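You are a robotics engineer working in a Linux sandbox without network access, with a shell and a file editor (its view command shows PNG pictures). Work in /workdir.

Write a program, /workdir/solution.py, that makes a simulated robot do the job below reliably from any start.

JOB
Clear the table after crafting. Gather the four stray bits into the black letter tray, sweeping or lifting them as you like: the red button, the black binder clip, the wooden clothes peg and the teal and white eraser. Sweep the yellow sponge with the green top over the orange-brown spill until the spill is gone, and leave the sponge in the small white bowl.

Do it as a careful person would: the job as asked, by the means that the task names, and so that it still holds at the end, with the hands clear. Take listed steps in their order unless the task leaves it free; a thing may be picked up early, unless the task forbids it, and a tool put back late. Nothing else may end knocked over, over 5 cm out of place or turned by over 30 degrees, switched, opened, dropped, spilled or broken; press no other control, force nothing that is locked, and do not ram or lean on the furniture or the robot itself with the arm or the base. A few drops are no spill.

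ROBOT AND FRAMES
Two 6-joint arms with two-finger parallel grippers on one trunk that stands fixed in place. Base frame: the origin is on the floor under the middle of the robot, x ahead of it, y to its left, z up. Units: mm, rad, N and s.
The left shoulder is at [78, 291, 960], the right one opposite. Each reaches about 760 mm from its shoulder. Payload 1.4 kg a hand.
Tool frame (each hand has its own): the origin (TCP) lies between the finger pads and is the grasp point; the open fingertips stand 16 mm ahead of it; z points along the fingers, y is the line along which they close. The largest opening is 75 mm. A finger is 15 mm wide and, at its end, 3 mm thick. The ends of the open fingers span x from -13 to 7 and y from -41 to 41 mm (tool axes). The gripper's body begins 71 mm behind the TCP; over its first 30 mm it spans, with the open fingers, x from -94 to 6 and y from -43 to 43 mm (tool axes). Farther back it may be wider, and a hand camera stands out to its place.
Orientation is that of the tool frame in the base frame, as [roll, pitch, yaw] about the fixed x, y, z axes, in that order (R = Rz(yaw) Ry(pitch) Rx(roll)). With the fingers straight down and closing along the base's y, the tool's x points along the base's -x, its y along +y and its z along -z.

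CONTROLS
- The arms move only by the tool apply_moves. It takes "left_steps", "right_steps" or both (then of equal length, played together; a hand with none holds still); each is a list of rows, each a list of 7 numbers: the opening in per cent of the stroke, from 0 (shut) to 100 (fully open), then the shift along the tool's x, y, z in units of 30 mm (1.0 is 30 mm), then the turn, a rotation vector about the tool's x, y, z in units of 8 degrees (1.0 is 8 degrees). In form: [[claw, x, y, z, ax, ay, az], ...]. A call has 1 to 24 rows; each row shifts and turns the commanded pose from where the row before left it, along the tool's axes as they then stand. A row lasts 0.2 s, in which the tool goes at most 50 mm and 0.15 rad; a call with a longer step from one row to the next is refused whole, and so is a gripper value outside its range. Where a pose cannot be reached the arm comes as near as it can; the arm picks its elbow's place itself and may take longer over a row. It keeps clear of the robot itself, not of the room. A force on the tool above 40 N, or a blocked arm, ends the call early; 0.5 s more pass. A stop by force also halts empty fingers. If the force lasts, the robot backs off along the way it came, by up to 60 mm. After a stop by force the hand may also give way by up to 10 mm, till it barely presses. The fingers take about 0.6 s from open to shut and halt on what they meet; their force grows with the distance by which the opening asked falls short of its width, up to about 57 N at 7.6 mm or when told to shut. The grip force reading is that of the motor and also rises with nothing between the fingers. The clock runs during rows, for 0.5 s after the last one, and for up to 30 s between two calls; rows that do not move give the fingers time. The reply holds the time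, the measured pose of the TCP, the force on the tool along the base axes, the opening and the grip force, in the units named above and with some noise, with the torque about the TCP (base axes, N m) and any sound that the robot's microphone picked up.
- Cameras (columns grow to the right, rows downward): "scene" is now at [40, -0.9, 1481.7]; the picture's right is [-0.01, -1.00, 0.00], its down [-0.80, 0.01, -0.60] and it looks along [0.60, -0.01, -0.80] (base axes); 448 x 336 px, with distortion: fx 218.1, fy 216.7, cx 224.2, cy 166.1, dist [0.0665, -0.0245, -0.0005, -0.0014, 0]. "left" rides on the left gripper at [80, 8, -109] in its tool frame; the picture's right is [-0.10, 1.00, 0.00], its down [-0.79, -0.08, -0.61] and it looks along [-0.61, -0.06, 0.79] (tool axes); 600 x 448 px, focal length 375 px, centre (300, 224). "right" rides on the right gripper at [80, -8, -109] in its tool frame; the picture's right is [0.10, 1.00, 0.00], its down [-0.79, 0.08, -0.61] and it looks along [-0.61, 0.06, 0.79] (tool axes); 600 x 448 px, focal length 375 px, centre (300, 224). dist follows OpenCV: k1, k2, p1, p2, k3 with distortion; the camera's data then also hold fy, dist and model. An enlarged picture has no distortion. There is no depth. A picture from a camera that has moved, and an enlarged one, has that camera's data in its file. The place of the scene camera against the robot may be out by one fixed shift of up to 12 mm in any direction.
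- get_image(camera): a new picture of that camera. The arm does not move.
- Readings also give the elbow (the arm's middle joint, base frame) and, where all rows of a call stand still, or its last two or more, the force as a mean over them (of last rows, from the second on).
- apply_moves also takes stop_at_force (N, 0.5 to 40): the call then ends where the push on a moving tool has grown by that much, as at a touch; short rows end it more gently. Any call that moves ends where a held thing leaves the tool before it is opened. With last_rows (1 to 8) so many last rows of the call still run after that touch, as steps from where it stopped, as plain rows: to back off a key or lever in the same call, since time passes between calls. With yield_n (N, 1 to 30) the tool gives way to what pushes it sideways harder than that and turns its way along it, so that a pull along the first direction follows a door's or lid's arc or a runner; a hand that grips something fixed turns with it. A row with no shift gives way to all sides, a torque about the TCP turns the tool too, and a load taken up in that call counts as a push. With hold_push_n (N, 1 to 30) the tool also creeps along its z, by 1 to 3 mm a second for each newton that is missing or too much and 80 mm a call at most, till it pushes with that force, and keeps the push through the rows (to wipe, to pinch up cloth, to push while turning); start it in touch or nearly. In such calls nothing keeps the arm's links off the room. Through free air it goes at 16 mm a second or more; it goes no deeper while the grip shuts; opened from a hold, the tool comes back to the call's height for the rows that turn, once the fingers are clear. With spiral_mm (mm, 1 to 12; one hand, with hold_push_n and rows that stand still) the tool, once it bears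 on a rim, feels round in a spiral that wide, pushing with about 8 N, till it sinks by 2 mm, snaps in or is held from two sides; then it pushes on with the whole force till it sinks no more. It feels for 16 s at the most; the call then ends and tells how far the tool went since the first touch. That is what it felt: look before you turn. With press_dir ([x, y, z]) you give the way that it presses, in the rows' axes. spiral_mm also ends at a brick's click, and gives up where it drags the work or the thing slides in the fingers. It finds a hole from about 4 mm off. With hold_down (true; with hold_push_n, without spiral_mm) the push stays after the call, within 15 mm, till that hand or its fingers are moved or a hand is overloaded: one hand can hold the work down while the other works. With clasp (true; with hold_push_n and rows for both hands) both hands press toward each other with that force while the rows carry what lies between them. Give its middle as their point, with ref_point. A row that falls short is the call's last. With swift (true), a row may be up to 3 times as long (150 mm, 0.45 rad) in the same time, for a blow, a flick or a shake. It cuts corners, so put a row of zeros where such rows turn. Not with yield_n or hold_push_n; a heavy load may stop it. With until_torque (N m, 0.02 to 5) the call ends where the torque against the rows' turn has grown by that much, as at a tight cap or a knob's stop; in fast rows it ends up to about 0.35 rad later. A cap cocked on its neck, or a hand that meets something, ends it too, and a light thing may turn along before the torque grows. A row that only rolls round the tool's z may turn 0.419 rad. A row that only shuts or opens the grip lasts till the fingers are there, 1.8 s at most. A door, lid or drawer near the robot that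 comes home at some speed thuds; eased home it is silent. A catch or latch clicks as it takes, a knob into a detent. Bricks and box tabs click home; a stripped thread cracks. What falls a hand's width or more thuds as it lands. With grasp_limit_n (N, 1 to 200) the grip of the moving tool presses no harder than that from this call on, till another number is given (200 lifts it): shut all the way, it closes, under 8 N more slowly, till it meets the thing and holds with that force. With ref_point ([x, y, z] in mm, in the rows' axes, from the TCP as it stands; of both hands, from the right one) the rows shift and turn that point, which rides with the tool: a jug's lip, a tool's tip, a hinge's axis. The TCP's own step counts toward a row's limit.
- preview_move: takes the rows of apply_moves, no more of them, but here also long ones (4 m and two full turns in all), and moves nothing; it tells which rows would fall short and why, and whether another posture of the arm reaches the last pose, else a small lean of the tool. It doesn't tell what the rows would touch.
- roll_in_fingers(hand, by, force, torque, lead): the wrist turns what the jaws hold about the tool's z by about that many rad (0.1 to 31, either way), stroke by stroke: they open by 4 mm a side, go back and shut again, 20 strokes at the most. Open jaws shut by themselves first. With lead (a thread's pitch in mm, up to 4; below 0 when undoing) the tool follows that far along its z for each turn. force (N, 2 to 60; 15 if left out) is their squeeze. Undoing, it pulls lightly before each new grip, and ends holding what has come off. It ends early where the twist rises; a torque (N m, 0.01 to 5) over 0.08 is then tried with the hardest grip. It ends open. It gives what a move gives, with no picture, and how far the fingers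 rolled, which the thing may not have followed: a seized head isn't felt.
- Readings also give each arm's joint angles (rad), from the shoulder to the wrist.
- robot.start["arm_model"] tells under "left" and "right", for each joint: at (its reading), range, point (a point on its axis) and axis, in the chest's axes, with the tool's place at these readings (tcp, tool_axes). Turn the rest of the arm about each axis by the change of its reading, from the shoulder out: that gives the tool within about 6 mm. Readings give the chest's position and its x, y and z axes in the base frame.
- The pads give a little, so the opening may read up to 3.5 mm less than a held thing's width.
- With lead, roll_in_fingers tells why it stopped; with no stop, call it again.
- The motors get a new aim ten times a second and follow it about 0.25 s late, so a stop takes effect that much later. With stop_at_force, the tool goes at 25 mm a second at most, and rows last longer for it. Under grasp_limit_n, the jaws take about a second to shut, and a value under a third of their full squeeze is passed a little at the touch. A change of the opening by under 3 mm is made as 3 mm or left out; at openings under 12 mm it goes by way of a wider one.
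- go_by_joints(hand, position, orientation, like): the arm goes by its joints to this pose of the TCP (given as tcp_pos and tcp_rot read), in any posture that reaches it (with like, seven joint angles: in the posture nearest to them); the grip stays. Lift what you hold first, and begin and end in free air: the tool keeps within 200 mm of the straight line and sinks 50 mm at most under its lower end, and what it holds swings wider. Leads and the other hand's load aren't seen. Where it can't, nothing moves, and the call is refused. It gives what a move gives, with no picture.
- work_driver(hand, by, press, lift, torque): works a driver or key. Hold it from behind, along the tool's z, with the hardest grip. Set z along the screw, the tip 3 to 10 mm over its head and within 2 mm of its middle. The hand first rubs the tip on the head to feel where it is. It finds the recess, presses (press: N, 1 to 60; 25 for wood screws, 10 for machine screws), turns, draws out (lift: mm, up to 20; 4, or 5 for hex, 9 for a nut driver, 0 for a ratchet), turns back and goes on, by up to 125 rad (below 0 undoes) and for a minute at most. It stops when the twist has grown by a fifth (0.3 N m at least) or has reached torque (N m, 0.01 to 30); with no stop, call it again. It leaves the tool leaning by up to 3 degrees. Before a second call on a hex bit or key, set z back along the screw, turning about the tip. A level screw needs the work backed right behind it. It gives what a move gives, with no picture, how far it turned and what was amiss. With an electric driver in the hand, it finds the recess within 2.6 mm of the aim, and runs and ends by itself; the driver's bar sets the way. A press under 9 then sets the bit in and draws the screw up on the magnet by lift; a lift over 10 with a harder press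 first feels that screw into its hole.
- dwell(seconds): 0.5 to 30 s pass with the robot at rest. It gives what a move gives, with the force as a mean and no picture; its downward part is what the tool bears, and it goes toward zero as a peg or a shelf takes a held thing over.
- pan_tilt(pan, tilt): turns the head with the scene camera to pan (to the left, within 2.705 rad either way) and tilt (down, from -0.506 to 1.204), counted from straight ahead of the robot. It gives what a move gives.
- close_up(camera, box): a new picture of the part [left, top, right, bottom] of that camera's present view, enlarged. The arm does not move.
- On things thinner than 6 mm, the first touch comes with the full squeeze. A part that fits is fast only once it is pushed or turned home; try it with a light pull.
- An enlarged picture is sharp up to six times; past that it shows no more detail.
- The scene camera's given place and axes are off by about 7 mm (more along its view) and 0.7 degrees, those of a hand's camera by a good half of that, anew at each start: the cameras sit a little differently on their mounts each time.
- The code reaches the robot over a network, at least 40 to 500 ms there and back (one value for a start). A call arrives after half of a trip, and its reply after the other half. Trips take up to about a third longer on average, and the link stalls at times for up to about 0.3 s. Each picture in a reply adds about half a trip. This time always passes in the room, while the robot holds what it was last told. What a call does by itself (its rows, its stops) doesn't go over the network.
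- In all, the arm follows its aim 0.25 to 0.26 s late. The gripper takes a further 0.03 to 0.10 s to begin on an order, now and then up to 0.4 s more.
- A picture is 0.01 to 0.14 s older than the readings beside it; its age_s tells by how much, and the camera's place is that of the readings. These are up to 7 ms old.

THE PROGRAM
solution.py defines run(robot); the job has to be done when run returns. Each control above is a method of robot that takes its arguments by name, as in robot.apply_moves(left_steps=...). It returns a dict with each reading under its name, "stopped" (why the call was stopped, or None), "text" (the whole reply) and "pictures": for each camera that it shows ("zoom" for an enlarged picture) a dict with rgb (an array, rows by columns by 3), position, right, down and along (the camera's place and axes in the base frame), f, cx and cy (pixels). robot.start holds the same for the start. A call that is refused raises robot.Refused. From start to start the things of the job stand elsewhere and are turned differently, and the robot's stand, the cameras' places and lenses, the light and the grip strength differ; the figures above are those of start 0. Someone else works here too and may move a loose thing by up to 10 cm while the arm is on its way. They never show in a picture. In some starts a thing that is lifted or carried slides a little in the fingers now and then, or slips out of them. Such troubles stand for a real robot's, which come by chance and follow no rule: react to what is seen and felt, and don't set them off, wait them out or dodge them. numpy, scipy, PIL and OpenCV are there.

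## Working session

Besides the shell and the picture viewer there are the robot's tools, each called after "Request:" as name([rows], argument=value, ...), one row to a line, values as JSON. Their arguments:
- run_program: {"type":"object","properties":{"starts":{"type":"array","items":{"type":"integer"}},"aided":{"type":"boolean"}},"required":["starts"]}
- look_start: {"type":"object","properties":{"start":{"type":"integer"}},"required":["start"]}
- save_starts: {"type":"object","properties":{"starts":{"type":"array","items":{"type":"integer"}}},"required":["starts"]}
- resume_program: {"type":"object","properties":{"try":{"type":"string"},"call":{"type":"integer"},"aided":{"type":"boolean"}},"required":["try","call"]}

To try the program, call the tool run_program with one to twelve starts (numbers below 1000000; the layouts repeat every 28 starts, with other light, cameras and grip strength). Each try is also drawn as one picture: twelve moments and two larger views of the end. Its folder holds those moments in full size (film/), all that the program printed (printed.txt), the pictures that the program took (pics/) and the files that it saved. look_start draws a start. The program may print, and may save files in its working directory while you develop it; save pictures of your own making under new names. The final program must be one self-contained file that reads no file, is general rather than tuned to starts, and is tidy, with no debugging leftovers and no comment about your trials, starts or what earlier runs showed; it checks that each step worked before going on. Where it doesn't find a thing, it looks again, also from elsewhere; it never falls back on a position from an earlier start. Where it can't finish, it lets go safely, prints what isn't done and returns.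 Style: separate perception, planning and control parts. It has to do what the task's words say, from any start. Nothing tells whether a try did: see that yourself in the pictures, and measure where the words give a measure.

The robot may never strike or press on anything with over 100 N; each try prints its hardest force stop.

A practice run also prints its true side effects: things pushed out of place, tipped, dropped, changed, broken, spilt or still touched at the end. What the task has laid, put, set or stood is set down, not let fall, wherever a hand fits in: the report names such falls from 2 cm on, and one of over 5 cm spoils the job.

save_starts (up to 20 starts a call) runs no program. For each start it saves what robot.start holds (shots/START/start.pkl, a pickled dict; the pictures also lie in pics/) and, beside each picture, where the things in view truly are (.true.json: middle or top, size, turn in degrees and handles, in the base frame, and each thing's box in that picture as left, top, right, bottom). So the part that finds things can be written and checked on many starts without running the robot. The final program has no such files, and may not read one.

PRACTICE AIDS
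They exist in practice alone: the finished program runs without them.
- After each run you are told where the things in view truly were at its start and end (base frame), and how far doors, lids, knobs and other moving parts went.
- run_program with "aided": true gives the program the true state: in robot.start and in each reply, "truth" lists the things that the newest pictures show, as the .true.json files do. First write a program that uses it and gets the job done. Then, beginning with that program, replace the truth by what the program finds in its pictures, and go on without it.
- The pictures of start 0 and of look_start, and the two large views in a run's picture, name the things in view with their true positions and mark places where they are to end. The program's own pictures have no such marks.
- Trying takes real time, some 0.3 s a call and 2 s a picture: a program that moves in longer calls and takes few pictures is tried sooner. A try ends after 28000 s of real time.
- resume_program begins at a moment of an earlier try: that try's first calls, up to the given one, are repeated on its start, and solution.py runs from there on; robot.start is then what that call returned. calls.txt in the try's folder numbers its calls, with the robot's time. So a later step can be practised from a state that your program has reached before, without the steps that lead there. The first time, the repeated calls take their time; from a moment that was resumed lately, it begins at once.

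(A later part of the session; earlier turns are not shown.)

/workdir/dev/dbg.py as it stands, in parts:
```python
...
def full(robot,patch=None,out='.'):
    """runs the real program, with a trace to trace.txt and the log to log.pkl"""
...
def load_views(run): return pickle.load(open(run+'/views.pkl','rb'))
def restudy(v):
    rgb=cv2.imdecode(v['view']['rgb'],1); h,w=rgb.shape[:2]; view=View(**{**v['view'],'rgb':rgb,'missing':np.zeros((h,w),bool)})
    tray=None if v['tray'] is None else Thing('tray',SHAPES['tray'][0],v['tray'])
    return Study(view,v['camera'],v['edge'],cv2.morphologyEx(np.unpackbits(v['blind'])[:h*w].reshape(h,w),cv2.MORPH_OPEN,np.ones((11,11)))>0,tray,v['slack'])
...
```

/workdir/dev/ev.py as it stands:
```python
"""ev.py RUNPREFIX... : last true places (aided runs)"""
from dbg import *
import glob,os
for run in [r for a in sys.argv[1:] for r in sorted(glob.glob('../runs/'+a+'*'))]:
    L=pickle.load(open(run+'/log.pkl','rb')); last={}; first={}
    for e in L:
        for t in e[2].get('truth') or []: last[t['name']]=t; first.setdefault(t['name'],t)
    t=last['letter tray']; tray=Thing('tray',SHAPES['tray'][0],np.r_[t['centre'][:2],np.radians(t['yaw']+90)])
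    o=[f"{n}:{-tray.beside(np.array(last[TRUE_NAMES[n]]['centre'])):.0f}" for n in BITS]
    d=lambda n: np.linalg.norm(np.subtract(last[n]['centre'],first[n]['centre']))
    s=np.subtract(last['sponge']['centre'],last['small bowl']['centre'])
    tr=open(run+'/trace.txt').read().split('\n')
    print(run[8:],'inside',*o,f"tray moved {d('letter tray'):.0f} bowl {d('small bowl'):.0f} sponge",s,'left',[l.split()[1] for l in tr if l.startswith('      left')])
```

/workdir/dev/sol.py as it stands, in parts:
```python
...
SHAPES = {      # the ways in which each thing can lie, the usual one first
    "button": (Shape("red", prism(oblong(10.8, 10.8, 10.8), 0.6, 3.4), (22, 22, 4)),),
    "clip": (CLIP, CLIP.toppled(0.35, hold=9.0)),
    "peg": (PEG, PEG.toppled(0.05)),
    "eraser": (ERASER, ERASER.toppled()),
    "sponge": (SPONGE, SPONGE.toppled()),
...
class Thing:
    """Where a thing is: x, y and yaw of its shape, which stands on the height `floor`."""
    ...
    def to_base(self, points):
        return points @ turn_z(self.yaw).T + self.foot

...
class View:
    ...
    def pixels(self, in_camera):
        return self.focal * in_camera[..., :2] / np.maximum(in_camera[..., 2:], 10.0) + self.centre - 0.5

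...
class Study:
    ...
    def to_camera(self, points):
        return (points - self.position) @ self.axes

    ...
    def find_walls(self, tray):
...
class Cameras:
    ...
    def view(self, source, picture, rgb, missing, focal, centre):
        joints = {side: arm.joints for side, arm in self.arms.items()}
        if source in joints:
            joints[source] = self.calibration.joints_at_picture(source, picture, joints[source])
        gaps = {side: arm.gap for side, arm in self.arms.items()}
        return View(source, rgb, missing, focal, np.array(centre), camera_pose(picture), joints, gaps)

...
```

Request:
run_program(starts=[26,25,0,2,14,15,16,17,21,22], aided=true)

```text
start 26: the program ran to its end; ended at 518 s after 320 calls; force stops 0; side effects: none; picture: runs/032_start26/film.png
truly, at the start (base frame, mm): button middle [446.0, 181.0, 762.0], turned 163.0 degrees; letter tray middle [440.0, -50.0, 792.0], turned -90.0 degrees; binder clip middle [432.0, 86.0, 772.0], turned 176.0 degrees; clothes peg middle [501.0, 292.0, 765.0], turned -36.0 degrees; eraser middle [309.0, 291.0, 766.0], turned 97.0 degrees; sponge middle [326.0, -458.0, 776.0]; small bowl middle [518.0, -472.0, 783.0], turned -117.0 degrees; clothes peg jaw middle [509.0, 297.0, 765.0], turned to -0.0 degrees (shut 0.0, open 22.0); binder clip jaw middle [425.0, 76.0, 772.0], turned to -0.0 degrees (shut 0.0, open 40.0)
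truly, at the end (base frame, mm): button middle [426.0, 1.0, 766.0], turned 54.0 degrees; letter tray middle [438.0, -62.0, 792.0], turned -91.0 degrees; binder clip middle [440.0, -77.0, 776.0], turned 170.0 degrees; clothes peg middle [365.0, -22.0, 769.0], turned -52.0 degrees; eraser middle [370.0, -102.0, 770.0], turned -115.0 degrees; sponge middle [518.0, -471.0, 821.0]; small bowl middle [518.0, -472.0, 783.0], turned -117.0 degrees
truly, parts that move: clothes peg jaw turns from 0 (shut) to 22 (open) degrees: -0 at the start, -0 to -0 on the way, -0 at the end; binder clip jaw turns from 0 (shut) to 40 (open) degrees: -0 at the start, -0 to 7 on the way, -0 at the end; glue gun switch slides from 0 (shut) to 8 (open) mm: 0 at the start, 0 to 0 on the way, 0 at the end; loaded glue stick slides from 0 (shut) to 50 (open) mm: 0 at the start, 0 to 0 on the way, 0 at the end; glue gun trigger slides from 0 (shut) to 12 (open) mm: -0 at the start, -0 to -0 on the way, -0 at the end

start 25: the program ran to its end; ended at 600 s after 312 calls; force stops 0; side effects: none; picture: runs/032_start25/film.png
truly, at the start (base frame, mm): button middle [390.0, 193.0, 762.0], turned 138.0 degrees; letter tray middle [495.0, 10.0, 792.0], turned 77.0 degrees; binder clip middle [437.0, 252.0, 772.0], turned -38.0 degrees; clothes peg middle [570.0, 302.0, 765.0], turned 8.0 degrees; eraser middle [370.0, 292.0, 766.0], turned -92.0 degrees; sponge middle [423.0, -356.0, 776.0]; small bowl middle [591.0, -398.0, 783.0], turned 91.0 degrees; binder clip jaw middle [448.0, 257.0, 772.0], turned to -0.0 degrees (shut 0.0, open 40.0); clothes peg jaw middle [573.0, 311.0, 765.0], turned to -0.0 degrees (shut 0.0, open 22.0)
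truly, at the end (base frame, mm): button middle [464.0, -2.0, 766.0], turned 167.0 degrees; letter tray middle [495.0, 10.0, 792.0], turned 77.0 degrees; binder clip middle [465.0, 56.0, 776.0], turned -93.0 degrees; clothes peg middle [418.0, 62.0, 769.0], turned 8.0 degrees; eraser middle [404.0, 5.0, 770.0], turned 13.0 degrees; sponge middle [598.0, -398.0, 809.0]; small bowl middle [591.0, -398.0, 783.0], turned 91.0 degrees
truly, parts that move: binder clip jaw turns from 0 (shut) to 40 (open) degrees: -0 at the start, -0 to 9.9 on the way, -0 at the end; clothes peg jaw turns from 0 (shut) to 22 (open) degrees: -0 at the start, -0 to -0 on the way, -0 at the end; glue gun switch slides from 0 (shut) to 8 (open) mm: 0 at the start, 0 to 0 on the way, 0 at the end; loaded glue stick slides from 0 (shut) to 50 (open) mm: 0 at the start, 0 to 0 on the way, 0 at the end; glue gun trigger slides from 0 (shut) to 12 (open) mm: -0 at the start, -0 to -0 on the way, -0 at the end

start 0: the program ran to its end; ended at 597 s after 336 calls; force stops 0; side effects: none; picture: runs/032_start0/film.png
truly, at the start (base frame, mm): button middle [384.0, 273.0, 762.0], turned -130.0 degrees; letter tray middle [490.0, 0.0, 792.0], turned -90.0 degrees; binder clip middle [481.0, 316.0, 772.0], turned -79.0 degrees; clothes peg middle [576.0, 182.0, 765.0], turned 148.0 degrees; eraser middle [448.0, 246.0, 766.0], turned 110.0 degrees; sponge middle [433.0, -357.0, 776.0]; small bowl middle [569.0, -405.0, 783.0], turned 102.0 degrees; binder clip jaw middle [493.0, 312.0, 772.0], turned to -0.0 degrees (shut 0.0, open 40.0); clothes peg jaw middle [568.0, 177.0, 765.0], turned to -0.0 degrees (shut 0.0, open 22.0)
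truly, at the end (base frame, mm): button middle [438.0, -39.0, 766.0], turned -132.0 degrees; letter tray middle [489.0, 1.0, 792.0], turned -90.0 degrees; clothes peg middle [509.0, -19.0, 769.0], turned 162.0 degrees; eraser middle [407.0, 0.0, 770.0], turned 20.0 degrees; sponge middle [567.0, -412.0, 809.0]; small bowl middle [569.0, -405.0, 783.0], turned 102.0 degrees
truly, parts that move: binder clip jaw turns from 0 (shut) to 40 (open) degrees: -0 at the start, -0 to 10.2 on the way, -0 at the end; clothes peg jaw turns from 0 (shut) to 22 (open) degrees: -0 at the start, -0 to -0 on the way, -0 at the end; glue gun switch slides from 0 (shut) to 8 (open) mm: 0 at the start, 0 to 0 on the way, 0 at the end; loaded glue stick slides from 0 (shut) to 50 (open) mm: 0 at the start, 0 to 0 on the way, 0 at the end; glue gun trigger slides from 0 (shut) to 12 (open) mm: -0 at the start, -0 to -0 on the way, -0 at the end

start 2: the program ran to its end; ended at 491 s after 311 calls; force stops 0; side effects: none; picture: runs/032_start2/film.png
truly, at the start (base frame, mm): button middle [446.0, 178.0, 762.0], turned -61.0 degrees; letter tray middle [491.0, 25.0, 792.0], turned 95.0 degrees; binder clip middle [475.0, 221.0, 772.0], turned 15.0 degrees; clothes peg middle [543.0, 272.0, 765.0], turned 108.0 degrees; eraser middle [397.0, 385.0, 766.0], turned -10.0 degrees; sponge middle [417.0, -404.0, 776.0]; small bowl middle [565.0, -339.0, 783.0], turned 63.0 degrees; binder clip jaw middle [478.0, 233.0, 772.0], turned to -0.0 degrees (shut 0.0, open 40.0); clothes peg jaw middle [534.0, 274.0, 765.0], turned to -0.0 degrees (shut 0.0, open 22.0)
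truly, at the end (base frame, mm): button middle [440.0, 82.0, 766.0], turned 179.0 degrees; letter tray middle [490.0, 28.0, 792.0], turned 95.0 degrees; clothes peg middle [500.0, 91.0, 769.0], turned -133.0 degrees; eraser middle [403.0, 38.0, 770.0], turned -25.0 degrees; sponge middle [565.0, -342.0, 821.0]; small bowl middle [565.0, -339.0, 783.0], turned 63.0 degrees
truly, parts that move: binder clip jaw turns from 0 (shut) to 40 (open) degrees: -0 at the start, -0 to 6.4 on the way, -0 at the end; clothes peg jaw turns from 0 (shut) to 22 (open) degrees: -0 at the start, -0 to -0 on the way, -0 at the end; glue gun switch slides from 0 (shut) to 8 (open) mm: 0 at the start, 0 to 0 on the way, 0 at the end; loaded glue stick slides from 0 (shut) to 50 (open) mm: 0 at the start, 0 to 0 on the way, 0 at the end; glue gun trigger slides from 0 (shut) to 12 (open) mm: -0 at the start, -0 to -0 on the way, -0 at the end

start 14: the program ran to its end; ended at 506 s after 310 calls; force stops 0; side effects: none; picture: runs/032_start14/film.png
truly, at the start (base frame, mm): button middle [426.0, 199.0, 762.0], turned 35.0 degrees; letter tray middle [440.0, 0.0, 792.0], turned -90.0 degrees; binder clip middle [329.0, 147.0, 772.0], turned -154.0 degrees; clothes peg middle [519.0, 331.0, 765.0], turned 42.0 degrees; eraser middle [384.0, 285.0, 766.0], turned -6.0 degrees; sponge middle [341.0, -324.0, 776.0]; small bowl middle [528.0, -375.0, 783.0], turned 76.0 degrees; clothes peg jaw middle [517.0, 340.0, 765.0], turned to -0.0 degrees (shut 0.0, open 22.0); binder clip jaw middle [329.0, 135.0, 772.0], turned to -0.0 degrees (shut 0.0, open 40.0)
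truly, at the end (base frame, mm): letter tray middle [441.0, 0.0, 792.0], turned -90.0 degrees; binder clip middle [373.0, 62.0, 765.0], turned 104.0 degrees; eraser middle [362.0, -23.0, 770.0], turned 24.0 degrees; sponge middle [530.0, -376.0, 821.0]; small bowl middle [528.0, -375.0, 783.0], turned 76.0 degrees
truly, parts that move: clothes peg jaw turns from 0 (shut) to 22 (open) degrees: -0 at the start, -0 to -0 on the way, -0 at the end; binder clip jaw turns from 0 (shut) to 40 (open) degrees: -0 at the start, -0 to 9.1 on the way, -0 at the end; glue gun switch slides from 0 (shut) to 8 (open) mm: 0 at the start, 0 to 0 on the way, 0 at the end; loaded glue stick slides from 0 (shut) to 50 (open) mm: 0 at the start, 0 to 0 on the way, 0 at the end; glue gun trigger slides from 0 (shut) to 12 (open) mm: -0 at the start, -0 to -0 on the way, -0 at the end
[108] Setback: it has slipped from the fingers.

start 15: the program ran to its end; ended at 573 s after 331 calls; force stops 0; side effects: none; picture: runs/032_start15/film.png
truly, at the start (base frame, mm): button middle [382.0, 183.0, 762.0], turned -101.0 degrees; letter tray middle [466.0, 23.0, 792.0], turned 97.0 degrees; binder clip middle [504.0, 198.0, 772.0], turned 73.0 degrees; clothes peg middle [557.0, 309.0, 765.0], turned -44.0 degrees; eraser middle [477.0, 281.0, 766.0], turned 24.0 degrees; sponge middle [438.0, -433.0, 776.0]; small bowl middle [582.0, -237.0, 783.0], turned -70.0 degrees; clothes peg jaw middle [566.0, 312.0, 765.0], turned to -0.0 degrees (shut 0.0, open 22.0); binder clip jaw middle [496.0, 206.0, 772.0], turned to -0.0 degrees (shut 0.0, open 40.0)
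truly, at the end (base frame, mm): letter tray middle [461.0, 22.0, 792.0], turned 98.0 degrees; clothes peg middle [460.0, 6.0, 769.0], turned -29.0 degrees; eraser middle [341.0, 48.0, 770.0], turned -51.0 degrees; sponge middle [588.0, -238.0, 813.0]; small bowl middle [582.0, -237.0, 783.0], turned -70.0 degrees
truly, parts that move: clothes peg jaw turns from 0 (shut) to 22 (open) degrees: -0 at the start, -0 to -0 on the way, -0 at the end; binder clip jaw turns from 0 (shut) to 40 (open) degrees: -0 at the start, -0 to 14.2 on the way, -0 at the end; glue gun switch slides from 0 (shut) to 8 (open) mm: 0 at the start, 0 to 0 on the way, 0 at the end; glue gun trigger slides from 0 (shut) to 12 (open) mm: -0 at the start, -0 to -0 on the way, -0 at the end; loaded glue stick slides from 0 (shut) to 50 (open) mm: 0 at the start, 0 to 0 on the way, 0 at the end

start 16: the program ran to its end; ended at 621 s after 307 calls; force stops 0; side effects: none; picture: runs/032_start16/film.png
truly, at the start (base frame, mm): button middle [359.0, 156.0, 762.0], turned -7.0 degrees; letter tray middle [455.0, 2.0, 792.0], turned -100.0 degrees; binder clip middle [432.0, 254.0, 772.0], turned -108.0 degrees; clothes peg middle [489.0, 318.0, 765.0], turned 158.0 degrees; eraser middle [382.0, 400.0, 766.0], turned 50.0 degrees; sponge middle [341.0, -433.0, 776.0]; small bowl middle [523.0, -366.0, 783.0], turned -164.0 degrees; binder clip jaw middle [440.0, 245.0, 772.0], turned to -0.0 degrees (shut 0.0, open 40.0); clothes peg jaw middle [481.0, 312.0, 765.0], turned to -0.0 degrees (shut 0.0, open 22.0)
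truly, at the end (base frame, mm): button middle [439.0, -16.0, 766.0], turned -5.0 degrees; letter tray middle [456.0, 0.0, 792.0], turned -100.0 degrees; clothes peg middle [374.0, -24.0, 769.0], turned -126.0 degrees; eraser middle [489.0, 36.0, 770.0], turned -145.0 degrees; sponge middle [525.0, -375.0, 809.0]; small bowl middle [523.0, -366.0, 783.0], turned -164.0 degrees
truly, parts that move: binder clip jaw turns from 0 (shut) to 40 (open) degrees: -0 at the start, -0 to 11.4 on the way, -0 at the end; clothes peg jaw turns from 0 (shut) to 22 (open) degrees: -0 at the start, -0 to -0 on the way, -0 at the end; glue gun switch slides from 0 (shut) to 8 (open) mm: 0 at the start, 0 to 0 on the way, 0 at the end; loaded glue stick slides from 0 (shut) to 50 (open) mm: 0 at the start, 0 to 0 on the way, 0 at the end; glue gun trigger slides from 0 (shut) to 12 (open) mm: -0 at the start, -0 to -0 on the way, -0 at the end

start 17: the program ran to its end; ended at 641 s after 324 calls; force stops 0; side effects: none; picture: runs/032_start17/film.png
truly, at the start (base frame, mm): button middle [419.0, 187.0, 762.0], turned 11.0 degrees; letter tray middle [516.0, 38.0, 792.0], turned 84.0 degrees; binder clip middle [430.0, 297.0, 772.0], turned 170.0 degrees; clothes peg middle [567.0, 240.0, 765.0], turned 88.0 degrees; eraser middle [467.0, 347.0, 766.0], turned -174.0 degrees; sponge middle [455.0, -342.0, 776.0]; small bowl middle [580.0, -231.0, 783.0], turned -6.0 degrees; binder clip jaw middle [422.0, 288.0, 772.0], turned to -0.0 degrees (shut 0.0, open 40.0)
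truly, at the end (base frame, mm): button middle [481.0, 23.0, 766.0], turned 9.0 degrees; letter tray middle [516.0, 39.0, 792.0], turned 85.0 degrees; clothes peg middle [540.0, 81.0, 769.0], turned -136.0 degrees; eraser middle [423.0, 7.0, 770.0], turned -160.0 degrees; sponge middle [587.0, -233.0, 809.0]; small bowl middle [580.0, -231.0, 783.0], turned -6.0 degrees
truly, parts that move: binder clip jaw turns from 0 (shut) to 40 (open) degrees: -0 at the start, -0 to 10.4 on the way, -0 at the end; clothes peg jaw turns from 0 (shut) to 22 (open) degrees: -0 at the start, -0 to -0 on the way, -0 at the end; glue gun switch slides from 0 (shut) to 8 (open) mm: 0 at the start, 0 to 0 on the way, 0 at the end; glue gun trigger slides from 0 (shut) to 12 (open) mm: -0 at the start, -0 to -0 on the way, -0 at the end; loaded glue stick slides from 0 (shut) to 50 (open) mm: 0 at the start, 0 to 0 on the way, 0 at the end

start 21: the program ran to its end; ended at 516 s after 313 calls; force stops 0; side effects: none; picture: runs/032_start21/film.png
truly, at the start (base frame, mm): button middle [446.0, 195.0, 762.0], turned 56.0 degrees; letter tray middle [478.0, -46.0, 792.0], turned 85.0 degrees; binder clip middle [398.0, 261.0, 772.0], turned -89.0 degrees; clothes peg middle [401.0, 157.0, 765.0], turned 5.0 degrees; eraser middle [325.0, 198.0, 766.0], turned -159.0 degrees; sponge middle [392.0, -431.0, 776.0]; small bowl middle [529.0, -347.0, 783.0], turned 14.0 degrees; binder clip jaw middle [409.0, 255.0, 772.0], turned to -0.0 degrees (shut 0.0, open 40.0); clothes peg jaw middle [405.0, 165.0, 765.0], turned to -0.0 degrees (shut 0.0, open 22.0)
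truly, at the end (base frame, mm): letter tray middle [477.0, -46.0, 792.0], turned 85.0 degrees; clothes peg middle [383.0, -24.0, 769.0], turned -40.0 degrees; eraser middle [414.0, 15.0, 770.0], turned 141.0 degrees; sponge middle [526.0, -354.0, 809.0]; small bowl middle [529.0, -347.0, 783.0], turned 14.0 degrees
truly, parts that move: binder clip jaw turns from 0 (shut) to 40 (open) degrees: -0 at the start, -0 to 11.3 on the way, -0 at the end; clothes peg jaw turns from 0 (shut) to 22 (open) degrees: -0 at the start, -0 to -0 on the way, -0 at the end; glue gun switch slides from 0 (shut) to 8 (open) mm: 0 at the start, 0 to 0 on the way, 0 at the end; glue gun trigger slides from 0 (shut) to 12 (open) mm: -0 at the start, -0 to -0 on the way, -0 at the end; loaded glue stick slides from 0 (shut) to 50 (open) mm: 0 at the start, 0 to 0 on the way, 0 at the end

start 22: the program ran to its end; ended at 505 s after 324 calls; force stops 0; side effects: none; picture: runs/032_start22/film.png
truly, at the start (base frame, mm): button middle [514.0, 224.0, 762.0], turned -15.0 degrees; letter tray middle [490.0, 30.0, 792.0], turned -86.0 degrees; binder clip middle [477.0, 293.0, 772.0], turned -156.0 degrees; eraser middle [385.0, 413.0, 766.0], turned 159.0 degrees; sponge middle [414.0, -432.0, 776.0]; small bowl middle [574.0, -226.0, 783.0], turned -101.0 degrees; binder clip jaw middle [475.0, 281.0, 772.0], turned to -0.0 degrees (shut 0.0, open 40.0)
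truly, at the end (base frame, mm): letter tray middle [490.0, 30.0, 792.0], turned -86.0 degrees; eraser middle [430.0, 92.0, 770.0], turned 83.0 degrees; sponge middle [574.0, -222.0, 820.0]; small bowl middle [574.0, -226.0, 783.0], turned -101.0 degrees
truly, parts that move: binder clip jaw turns from 0 (shut) to 40 (open) degrees: -0 at the start, -0 to 10.2 on the way, -0 at the end; clothes peg jaw turns from 0 (shut) to 22 (open) degrees: -0 at the start, -0 to -0 on the way, -0 at the end; glue gun switch slides from 0 (shut) to 8 (open) mm: 0 at the start, 0 to 0 on the way, 0 at the end; glue gun trigger slides from 0 (shut) to 12 (open) mm: -0 at the start, -0 to -0 on the way, -0 at the end; loaded glue stick slides from 0 (shut) to 50 (open) mm: 0 at the start, 0 to 0 on the way, 0 at the end
```

```bash
cd /workdir/dev; python ev.py 032; sed -n 1,60p ../runs/032_start14/trace.txt
```

```text
032_start0 inside button:70 clip:72 peg:90 eraser:68 tray moved 1 bowl 0 sponge [-2. -7. 26.] left ['0']
032_start14 inside button:69 clip:48 peg:94 eraser:71 tray moved 1 bowl 0 sponge [ 2. -1. 38.] left ['0']
032_start15 inside button:89 clip:73 peg:94 eraser:35 tray moved 5 bowl 0 sponge [ 6. -1. 30.] left ['0']
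032_start16 inside button:91 clip:62 peg:72 eraser:69 tray moved 2 bowl 0 sponge [ 2. -9. 26.] left ['0']
032_start17 inside button:91 clip:61 peg:66 eraser:60 tray moved 1 bowl 0 sponge [ 7. -2. 26.] left ['0']
032_start2 inside button:52 clip:80 peg:48 eraser:64 tray moved 3 bowl 0 sponge [ 0. -3. 38.] left ['0']
032_start21 inside button:64 clip:81 peg:54 eraser:55 tray moved 1 bowl 0 sponge [-3. -7. 26.] left ['0']
032_start22 inside button:48 clip:70 peg:106 eraser:44 tray moved 0 bowl 0 sponge [ 0.  4. 37.] left ['0']
032_start25 inside button:91 clip:72 peg:63 eraser:62 tray moved 0 bowl 0 sponge [ 7.  0. 26.] left ['0']
032_start26 inside button:47 clip:95 peg:71 eraser:69 tray moved 12 bowl 0 sponge [ 0.  1. 38.] left ['0']
[4] calibrate []
[4] survey []
      {'tray': [454.0, 8.0], 'bowl': [538.0, -369.0], 'button': [438.0, 209.0], 'clip': [345.0, 151.0], 'peg': [533.0, 347.0], 'eraser': [396.0, 296.0], 'sponge': [349.0, -316.0]} in tray [] False
  open_to t=38.6 tipz 100.6  F [-4.8, -0.6, -0.5] gap 74.9 grip 0.0 
  touch_down t=49.6 tipz 1.0  F [2.4, -0.6, 5.8] gap 74.9 grip 0.0 
[29] survey []
      {'tray': [440.0, 3.0], 'bowl': [528.0, -373.0], 'button': [425.0, 202.0], 'clip': [334.0, 144.0], 'peg': [517.0, 339.0], 'eraser': [383.0, 288.0], 'sponge': [340.0, -321.0]} in tray [] False
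[32] calibrate []
[32] survey []
      {'tray': [440.0, 3.0], 'bowl': [528.0, -373.0], 'button': [425.0, 202.0], 'clip': [334.0, 144.0], 'peg': [517.0, 339.0], 'eraser': [383.0, 288.0], 'sponge': [340.0, -321.0]} in tray [] False
  open_to t=95.7 tipz 97.8  F [-3.5, 2.0, 0.0] gap 74.9 grip 0.0 
  touch_down t=108.4 tipz -5.0  F [-0.1, 0.3, 5.2] gap 74.9 grip 0.1 
[60] survey []
      {'tray': [440.0, 1.0], 'bowl': [528.0, -375.0], 'button': [425.0, 200.0], 'clip': [333.0, 142.0], 'peg': [517.0, 337.0], 'eraser': [383.0, 286.0], 'sponge': [340.0, -323.0]} in tray [] False
[63] survey []
      {'tray': [439.0, 1.0], 'bowl': [528.0, -375.0], 'button': [425.0, 200.0], 'clip': [334.0, 142.0], 'peg': [518.0, 337.0], 'eraser': [383.0, 286.0], 'sponge': [340.0, -323.0]} in tray [] False
[66] gather ['button']
[66] make_room ['button']
  open_to t=124.4 tipz 100.2  F [-1.7, 0.2, 1.7] gap 40.2 grip 0.0 
  settle t=129.6 tipz 13.0 err(tool) [ 0.1 -0.6  1. ] rot [ 0.  -0.1  0.2] F [2.6, 0.8, 1.7] gap 40.2 grip 0.0 
  touch_down t=134.0 tipz 0.2  F [-1.6, -0.1, 4.4] gap 39.8 grip 0.0 
  shut t=137.2 tipz -0.1  F [-1.1, 1.0, 4.7] gap 20.7 grip 16.5 
  touch_down t=152.4 tipz 9.0  F [-0.1, -0.3, 4.1] gap 20.7 grip 16.3 
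  open_to t=158.2 tipz 10.3  F [-2.2, 2.3, -0.4] gap 34.7 grip 0.0 
[94] gather ['clip']
[94] make_room ['clip']
  open_to t=167.1 tipz 98.4  F [3.0, -1.3, -1.2] gap 37.4 grip 0.2 
  settle t=172.7 tipz 36.2 err(tool) [-0.6 -0.4 -1.2] rot [ 0.1 -0.2  0.2] F [0.3, 0.5, 1.8] gap 37.4 grip 0.0 
  touch_down t=179.8 tipz 0.3  F [0.2, 0.6, 6.3] gap 37.4 grip 0.1 
  shut t=182.2 tipz 0.3  F [-1.8, 2.2, 4.7] gap 25.4 grip 7.7 
[108] Setback: it has slipped from the fingers.
  open_to t=188.3 tipz 86.7  F [0.0, -0.4, -1.8] gap 74.9 grip 0.0 
[112] survey []
      {'tray': [440.0, 1.0], 'bowl': [528.0, -375.0], 'clip': [337.0, 174.0], 'peg': [517.0, 337.0], 'eraser': [383.0, 286.0], 'sponge': [340.0, -323.0]} in tray ['button'] False
[115] gather ['peg']
[115] make_room ['peg']
  open_to t=203.8 tipz 96.5  F [-0.6, 0.8, 0.7] gap 35.1 grip 0.0 
  settle t=207.2 tipz 20.3 err(tool) [ 0.3  0.2 -0.4] rot [-0.  -0.3 -0.1] F [-11.2, -0.7, 0.7] gap 35.1 grip 0.0 
  touch_down t=211.9 tipz 0.9  F [-1.5, 0.1, 3.8] gap 35.1 grip 0.0 
  shut t=215.3 tipz 0.8  F [-5.2, -0.2, 4.6] gap 12.5 grip 17.0 
  touch_down t=232.8 tipz 7.7  F [0.6, 0.1, 4.6] gap 12.5 grip 14.4 
  open_to t=238.6 tipz 9.1  F [-0.3, 0.3, 0.4] gap 26.5 grip 0.0 
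[143] gather ['eraser']
[143] make_room ['eraser']
  open_to t=246.9 tipz 93.6  F [0.9, -0.7, -0.9] gap 46.4 grip 0.0 
  settle t=252.0 tipz 22.6 err(tool) [-0.7 -0.4 -0.7] rot [ 0.2 -0.4 -0.1] F [-0.1, 0.3, 1.2] gap 46.4 grip 0.0 
  touch_down t=258.3 tipz -0.8  F [-0.2, 0.4, 3.9] gap 46.4 grip 0.1 
  shut t=262.0 tipz -0.6  F [1.5, 0.7, 5.0] gap 21.4 grip 17.3 
  touch_down t=277.3 tipz 8.8  F [-1.6, 1.0, 4.1] gap 21.4 grip 16.6 
  open_to t=283.1 tipz 9.8  F [2.2, -2.6, -0.4] gap 35.5 grip 0.0 
[171] gather ['clip']
[171] make_room ['clip']
  open_to t=289.9 tipz 99.6  F [3.6, -1.3, 0.2] gap 48.4 grip 0.0 
  settle t=293.9 tipz 36.8 err(tool) [ 0.5 -0.7 -0.8] rot [0.  0.3 0.2] F [1.2, 0.0, 2.4] gap 48.4 grip 0.1 
  touch_down t=302.5 tipz 0.1  F [-1.0, 2.2, 4.8] gap 48.4 grip 0.0 
  shut t=306.6 tipz -0.2  F [0.9, 1.1, 4.2] gap 25.0 grip 11.5 
  touch_down t=326.0 tipz 6.4  F [-0.5, 0.8, 3.9] gap 25.0 grip 12.1 
  open_to t=331.0 tipz 7.5  F [2.1, -3.1, 0.5] gap 38.6 grip 0.1 
[202] survey []
      {'tray': [440.0, 1.0], 'bowl': [528.0, -375.0], 'sponge': [340.0, -323.0]} in tray ['button', 'peg', 'eraser', 'clip'] False
```

View /workdir/runs/032_start15/film.png

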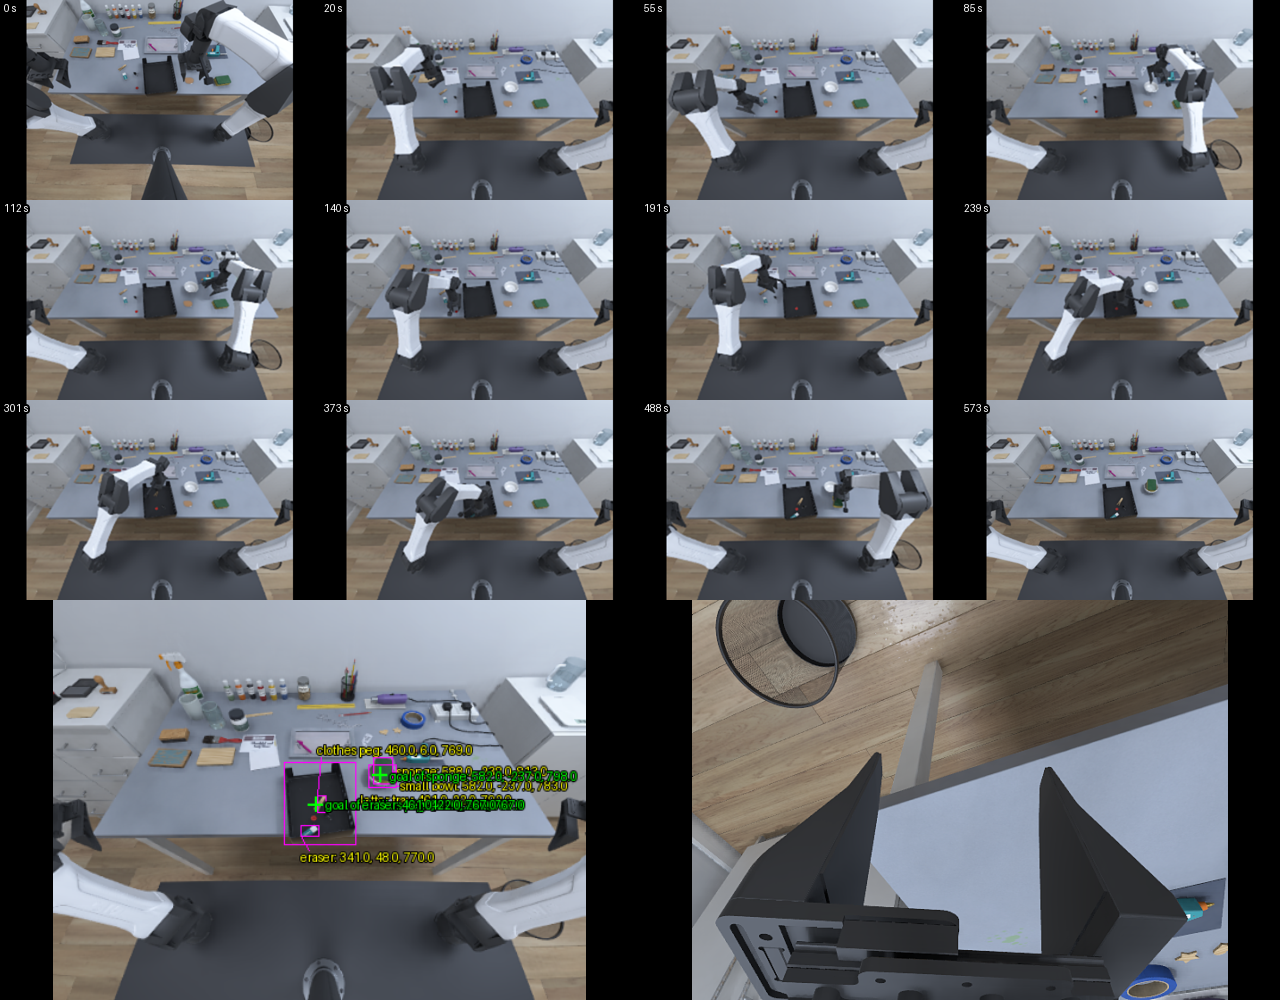

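```bash
cd /workdir/runs; ls 032_start15 032_start15/film | head -40; cat 032_start15/trace.txt | sed -n 14,80p; grep -l goal -r ../start0 ../shots 2>/dev/null | head
```

```text
032_start15:
calls.txt
film
film.png
log.pkl
pics
printed.txt
solution.py
trace.txt
views.pkl

032_start15/film:
00_0s.png
01_20s.png
02_55s.png
03_85s.png
04_112s.png
05_140s.png
06_191s.png
07_239s.png
08_301s.png
09_373s.png
10_488s.png
11_573s.png
      {'tray': [419.0, 11.0], 'bowl': [579.0, -247.0], 'button': [382.0, 178.0], 'clip': [497.0, 191.0], 'peg': [562.0, 305.0], 'eraser': [477.0, 275.0], 'sponge': [432.0, -442.0]} in tray [] False
[68] survey []
      {'tray': [419.0, 11.0], 'bowl': [579.0, -247.0], 'button': [382.0, 178.0], 'clip': [497.0, 191.0], 'peg': [562.0, 305.0], 'eraser': [477.0, 275.0], 'sponge': [432.0, -442.0]} in tray [] False
[71] gather ['button']
[71] make_room ['button']
  open_to t=135.0 tipz 94.5  F [-0.3, 0.4, 2.0] gap 40.1 grip 0.0 
  settle t=138.4 tipz 14.4 err(tool) [-0.9  1.1 -0.4] rot [-0.   0.   0.2] F [-0.7, 1.1, 1.7] gap 40.1 grip 0.1 
  touch_down t=143.3 tipz 1.0  F [2.1, -0.4, 5.6] gap 39.9 grip 0.0 
  shut t=146.7 tipz 0.4  F [-1.4, 0.0, 4.4] gap 20.5 grip 17.0 
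  touch_down t=175.8 tipz 6.7  F [1.5, -1.8, 4.7] gap 20.5 grip 16.9 
  open_to t=182.3 tipz 7.6  F [-1.8, -0.1, -0.2] gap 34.6 grip 0.1 
[104] gather ['clip']
[104] make_room ['clip']
  open_to t=191.6 tipz 98.8  F [3.4, -1.4, 0.0] gap 47.7 grip 0.1 
  settle t=201.1 tipz 35.6 err(tool) [ 0.  -0.8 -0.7] rot [-0.2  0.1  0.1] F [0.0, 0.6, 0.8] gap 47.7 grip 0.1 
  settle t=204.0 tipz 34.0 err(tool) [0.1 1.1 0.9] rot [-0.2 -0.1  0.3] F [1.1, -1.0, 1.0] gap 47.7 grip 0.1 
  touch_down t=209.8 tipz 1.5  F [0.2, -0.2, 4.6] gap 47.5 grip 0.1 
  shut t=213.3 tipz 1.2  F [2.7, 0.2, 4.8] gap 24.7 grip 7.7 
  touch_down t=244.1 tipz 7.7  F [-0.2, -0.7, 4.8] gap 22.0 grip 8.1 
  open_to t=250.4 tipz 8.1  F [0.9, -0.2, 0.5] gap 35.9 grip 0.0 
[142] gather ['peg']
[142] make_room ['peg']
  open_to t=261.0 tipz 97.0  F [4.4, 0.0, -0.6] gap 35.9 grip 0.1 
  settle t=272.6 tipz 20.6 err(tool) [ 0.5 -0.  -0.8] rot [ 0.  -0.1 -0.2] F [-9.9, 0.1, 0.7] gap 35.9 grip 0.1 
  touch_down t=277.6 tipz 1.3  F [4.1, 0.3, 5.4] gap 35.9 grip 0.3 
  shut t=281.4 tipz 1.3  F [3.6, 0.7, 5.0] gap 12.3 grip 13.9 
  touch_down t=312.4 tipz 6.9  F [1.6, -0.9, 5.1] gap 12.3 grip 13.2 
  open_to t=318.7 tipz 7.6  F [-4.1, 3.7, -0.3] gap 26.2 grip 0.0 
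[179] gather ['eraser']
[179] make_room ['eraser']
  open_to t=326.9 tipz 96.2  F [0.4, -0.8, -1.3] gap 46.4 grip 0.1 
  settle t=332.1 tipz 22.0 err(tool) [ 1.2  0.2 -0.1] rot [-0.2  0.2  0.3] F [1.4, 0.6, 2.4] gap 46.4 grip 0.0 
  touch_down t=337.3 tipz 0.9  F [-1.2, 1.0, 5.0] gap 46.4 grip 0.0 
  shut t=341.2 tipz 0.8  F [1.0, 0.0, 4.0] gap 21.5 grip 16.4 
  touch_down t=370.3 tipz 10.6  F [0.1, -0.9, 4.0] gap 21.5 grip 17.1 
  open_to t=376.6 tipz 15.2  F [-1.6, 2.8, -1.0] gap 35.3 grip 0.1 
[211] survey []
      {'tray': [414.0, 10.0], 'bowl': [579.0, -247.0], 'sponge': [432.0, -442.0]} in tray ['button', 'clip', 'peg', 'eraser'] False
[214] use_sponge []
  open_to t=390.5 tipz 110.7  F [-0.3, -0.2, 0.5] gap 75.0 grip 0.1 
  settle t=397.2 tipz 41.2 err(tool) [ 0.5 -0.1  0.6] rot [ 0.1  0.2 -0.1] F [-3.0, 0.0, 0.4] gap 75.0 grip 0.1 
  shut t=403.7 tipz 7.5  F [0.8, -1.0, 1.3] gap 47.7 grip 6.0 
[227] wipe []
  touch_down t=423.9 tipz 5.3  F [-0.6, -0.3, 5.1] gap 47.7 grip 6.0 
  touch_down t=442.4 tipz 5.8  F [-1.4, -0.2, 3.1] gap 47.7 grip 5.8 
  touch_down t=462.3 tipz 4.5  F [-0.9, -0.7, 4.0] gap 47.7 grip 6.4 
  touch_down t=481.8 tipz 4.1  F [0.1, 0.6, 4.4] gap 47.9 grip 5.5 
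  touch_down t=501.4 tipz 4.9  F [0.5, 0.2, 4.4] gap 47.7 grip 5.7 
  touch_down t=520.3 tipz 5.7  F [0.2, 0.6, 3.2] gap 47.7 grip 5.2 
[302] check_spill []
      left 0
[306] put_in_bowl []
  settle t=545.6 tipz 67.0 err(tool) [-1.5  0.1 -3.4] rot [ 0.2 -0.4 -0.1] F [-6.8, -0.3, -0.6] gap 47.7 grip 5.0 
  touch_down t=555.0 tipz 39.7  F [-0.1, -0.5, 4.1] gap 47.7 grip 5.2 
  open_to t=556.0 tipz 36.2  F [1.3, -1.0, 1.6] gap 74.7 grip 0.0 
  shut t=564.8 tipz 95.8  F [-1.6, -0.1, -0.3] gap 25.6 grip 0.0 
  open_to t=565.9 tipz 95.7  F [-0.2, 0.8, -0.1] gap 74.7 grip 0.0 
[327] survey []
      {'tray': [414.0, 10.0], 'bowl': [571.0, -245.0], 'sponge': [582.0, -246.0]} in tray ['button', 'clip', 'peg', 'eraser'] True
  open_to t=573.1 tipz 193.2  F [0.9, 1.6, 0.2] gap 75.0 grip 0.1 
../shots/20/start.pkl
```

```bash
cd /workdir/dev; sed -n 1,14p ../runs/032_start15/trace.txt; cat t_tray.py | head -40; python - <<'E'
from dbg import *
V=load_views('../runs/032_start15')
ims=[]
for k in list(V):
    v=V[k]
    if v['view']['source']!='scene': continue
    t=[t for t in v['truth'] if t['name']=='letter tray']
    print(k,v['edge'],v['tray'],t and t[0]['centre'])
for k in (7,71):
    v=V[k]; st=restudy(v); im=st.view.rgb.copy()
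    tr=Thing('tray',SHAPES['tray'][0],v['tray'])
    cv2.polylines(im,[cv2.convexHull(np.round(st.view.pixels(st.to_camera(tr.to_base(tr.shape.coloured)))).astype(np.int32))],True,(255,0,0),1)
    e=np.array([[v['edge'],y,760] for y in (-500,500)]); cv2.polylines(im,[np.round(st.view.pixels(st.to_camera(e))).astype(np.int32)],False,(0,255,0),1)
    ims.append(im)
cv2.imwrite('v.png',np.concatenate(ims,0)[...,::-1])
E
```

```text
[4] calibrate []
[4] survey []
      {'tray': [464.0, 12.0], 'bowl': [582.0, -252.0], 'button': [379.0, 173.0], 'clip': [494.0, 186.0], 'peg': [558.0, 301.0], 'eraser': [473.0, 270.0], 'sponge': [436.0, -450.0]} in tray [] False
  open_to t=43.1 tipz 95.4  F [4.1, 0.8, -0.1] gap 75.0 grip 0.0 
  touch_down t=56.8 tipz 0.5  F [-0.4, 0.1, 4.3] gap 75.0 grip 0.0 
[32] survey []
      {'tray': [468.0, 14.0], 'bowl': [587.0, -252.0], 'button': [385.0, 175.0], 'clip': [501.0, 188.0], 'peg': [565.0, 303.0], 'eraser': [480.0, 272.0], 'sponge': [440.0, -449.0]} in tray [] False
[35] calibrate []
[35] survey []
      {'tray': [469.0, 14.0], 'bowl': [587.0, -252.0], 'button': [385.0, 175.0], 'clip': [501.0, 188.0], 'peg': [565.0, 303.0], 'eraser': [480.0, 272.0], 'sponge': [440.0, -449.0]} in tray [] False
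  open_to t=105.8 tipz 101.5  F [-7.2, 1.6, -0.9] gap 75.0 grip 0.1 
  touch_down t=116.9 tipz -3.4  F [2.0, -0.8, 3.7] gap 75.0 grip 0.1 
[65] survey []
      {'tray': [419.0, 11.0], 'bowl': [579.0, -247.0], 'button': [382.0, 178.0], 'clip': [497.0, 191.0], 'peg': [562.0, 305.0], 'eraser': [477.0, 275.0], 'sponge': [432.0, -442.0]} in tray [] False
from dbg import *
rng=np.random.default_rng(0)
for run in sys.argv[1:]:
    V=load_views('../runs/'+run)
    for k,v in V.items():
        if v['view']['source']!='scene' or v['tray'] is None or k<45: continue
        st=restudy(v)
        if st.view.rgb.shape[1]<900 and st.tray.mean()<0.2: continue
        t=next((t for t in v['truth'] if t['name']=='letter tray'),None)
        if t is None: continue
        true=np.r_[t['centre'][:2],np.radians(t['yaw']+90)]; out=[]
        for d in (0,1,1):
            a=rng.uniform(0,6.28); t0=time.process_time()
            r=st.find_walls(Thing('tray',SHAPES['tray'][0],true+d*np.r_[80*np.cos(a),80*np.sin(a),rng.uniform(-.3,.3)]))
            out.append('None' if r is None else f"{(r.place-true)*[1,1,57.3]} v{st.votes:.2f}")
        S=st.find('tray') if st.view.rgb.shape[1]>900 else []
        print(run,k,*out,[(s.thing.place-true)[:2] for s in S],f'{time.process_time()-t0:.1f}s')
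7 338.0 [464.2  12.3   3.3] [466.0, 23.0, 792.0]
35 344.0 [468.5  13.6   3.3] [466.0, 23.0, 792.0]
38 344.0 [468.6  13.6   3.3] [466.0, 23.0, 792.0]
68 341.0 [418.8  11.4   0.1] [466.0, 23.0, 792.0]
71 341.0 [418.8  11.4   3.3] [466.0, 23.0, 792.0]
87 341.0 [418.8  11.4   3.3] [466.0, 23.0, 792.0]
90 341.0 [418.8  11.4   3.3] [466.0, 23.0, 792.0]
124 341.0 [418.8  11.4   3.3] [466.0, 23.0, 792.0]
127 341.0 [418.8  11.4   3.3] [466.0, 23.0, 792.0]
161 341.0 [418.8  11.4   3.3] [466.0, 23.0, 792.0]
164 341.0 [418.8  11.4   3.3] [466.0, 23.0, 792.0]
194 341.0 [418.8  11.4   3.3] [466.0, 23.0, 792.0]
196 341.0 [418.8  11.4   3.3] [466.0, 23.0, 792.0]
214 341.0 [414.4   9.5   0.1] [461.0, 22.0, 792.0]
306 341.0 [414.4   9.5   0.1] [461.0, 22.0, 792.0]
313 341.0 [414.4   9.5   0.1] [461.0, 22.0, 792.0]
330 341.0 [414.4   9.5   3.3] [461.0, 22.0, 792.0]
```

View /workdir/dev/v.png

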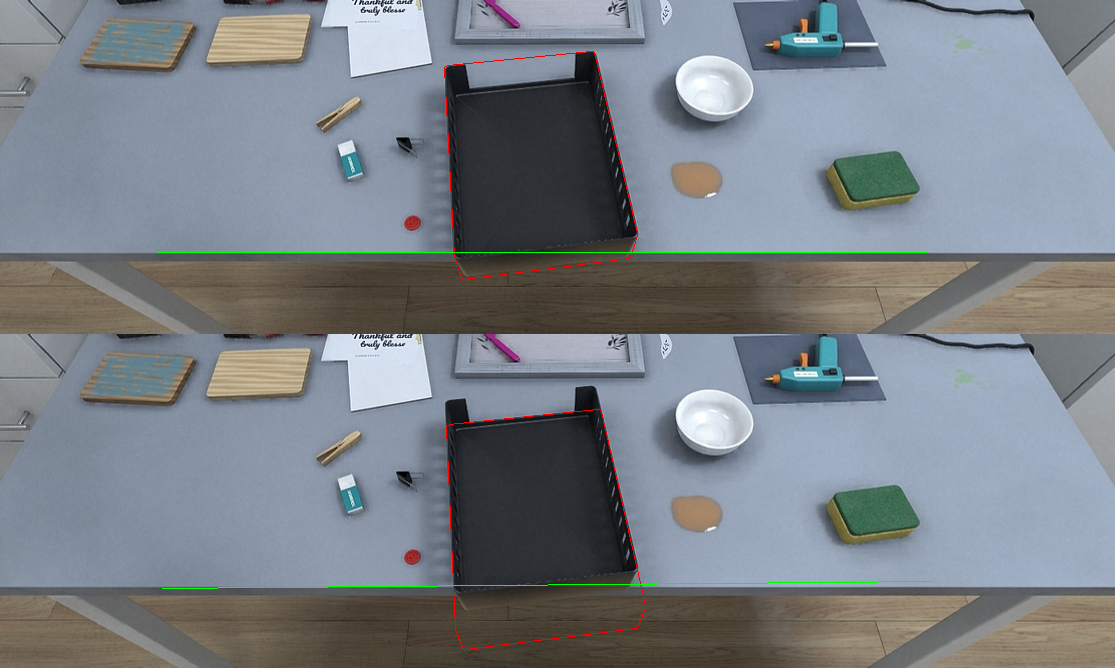

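```bash
cd /workdir/dev; cat > t_tray2.py <<'E'
"""t_tray2.py RUNPREFIX... : tray follower against the truth, from the true place and from shifted ones"""
from dbg import *
import glob,os
rng=np.random.default_rng(0); E=[]
for run in [r for a in sys.argv[1:] for r in sorted(glob.glob('../runs/'+a+'*'))]:
    if not os.path.exists(run+'/views.pkl'): continue
    V=load_views(run); rows=[]
    ks=[k for k,v in V.items() if v['view']['source']=='scene' and v['tray'] is not None and k>55 and v['truth']]
    for k in ks[::2]:
        v=V[k]; st=restudy(v)
        if st.view.rgb.shape[1]<900 and st.tray.mean()<0.2: continue
        t=next((t for t in v['truth'] if t['name']=='letter tray'),None)
        if t is None: continue
        true=np.r_[t['centre'][:2],np.radians(t['yaw']+90)]
        for d in (0,1):
            a=rng.uniform(0,6.28)
            r=st.find_walls(Thing('tray',SHAPES['tray'][0],true+d*np.r_[80*np.cos(a),80*np.sin(a),rng.uniform(-.3,.3)+np.pi*rng.integers(2)]))
            e=np.full(3,np.nan) if r is None else (r.place-true)*[1,1,57.3]; e[2]=(e[2]+90)%180-90
            rows.append((k,d,*e))
    rows=np.array(rows)
    if not len(rows): continue
    med=np.nanmedian(rows[:,2:],axis=0); off=np.linalg.norm(rows[:,2:4]-med[:2],axis=1)
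    print(run[8:],t and t['yaw'],len(rows),'median',med,'none',np.isnan(off).sum(),'off',[(int(r[0]),int(r[1]),int(r[2]),int(r[3])) for r in rows[off>8]],flush=True)
E
time python t_tray2.py 032 027 2>&1 | tail -30
```

```text
032_start0 -90.0 8 median [-1.3  2.5 -0.1] none 0 off []
032_start14 -90.0 10 median [2.8 1.  0.2] none 0 off []
032_start15 98.0 12 median [-2.4 -6.2 -0.1] none 4 off [(87, 0, 6, -5), (87, 1, 7, -5), (161, 0, 8, -5), (161, 1, -82, -16)]
032_start16 -100.0 8 median [12.2  0.   0.8] none 0 off []
032_start17 85.0 8 median [ 7.8 -9.5 -0.6] none 0 off []
032_start2 95.0 8 median [11.4 -5.9 -0.6] none 0 off [(200, 1, -40, -9)]
032_start21 85.0 8 median [-0.5 -5.1 -0.7] none 0 off []
032_start22 -86.0 8 median [ 9.2  0.  -0.7] none 0 off []
032_start25 77.0 10 median [ 6.4 -1.5  1.1] none 0 off [(85, 1, -72, 16), (145, 0, -42, 9), (145, 1, -42, 9)]
032_start26 -91.0 12 median [ 6.5 -1.2 -0.1] none 0 off [(296, 0, -25, -1), (296, 1, -3, -1)]
027_start10 -89.0 8 median [-6.  -4.3 -0.7] none 0 off []
027_start12 -90.0 8 median [-6.8 -1.5  0. ] none 0 off []
027_start18 -90.0 8 median [-4. -5.  0.] none 0 off []
027_start19 97.0 8 median [ 7.3 -1.9 -0.2] none 0 off [(66, 1, -41, -7)]
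027_start20 -90.0 8 median [ 3.8 -3.5  0.7] none 0 off []
027_start23 80.0 10 median [8.4 2.5 0.4] none 0 off []
027_start24 -90.0 12 median [-2.6 -3.5 -0.1] none 0 off []
027_start25 76.0 14 median [ 4.8 -4.4 -0.1] none 0 off [(229, 1, -40, 7), (263, 1, -40, 6)]
027_start26 -91.0 12 median [ 5.6 -0.9 -0. ] none 0 off [(295, 0, -47, 0), (295, 1, -29, 0)]
027_start27 -86.0 12 median [ 5.5 -2.6 -1.1] none 0 off []
027_start7 89.0 8 median [-1.   5.5  0.4] none 0 off [(67, 1, -52, 6), (194, 1, -52, 7)]
027_start9 97.0 10 median [ 6.9  0.  -0.4] none 0 off []
real	0m33.164s
user	0m30.682s
sys	0m2.614s
```

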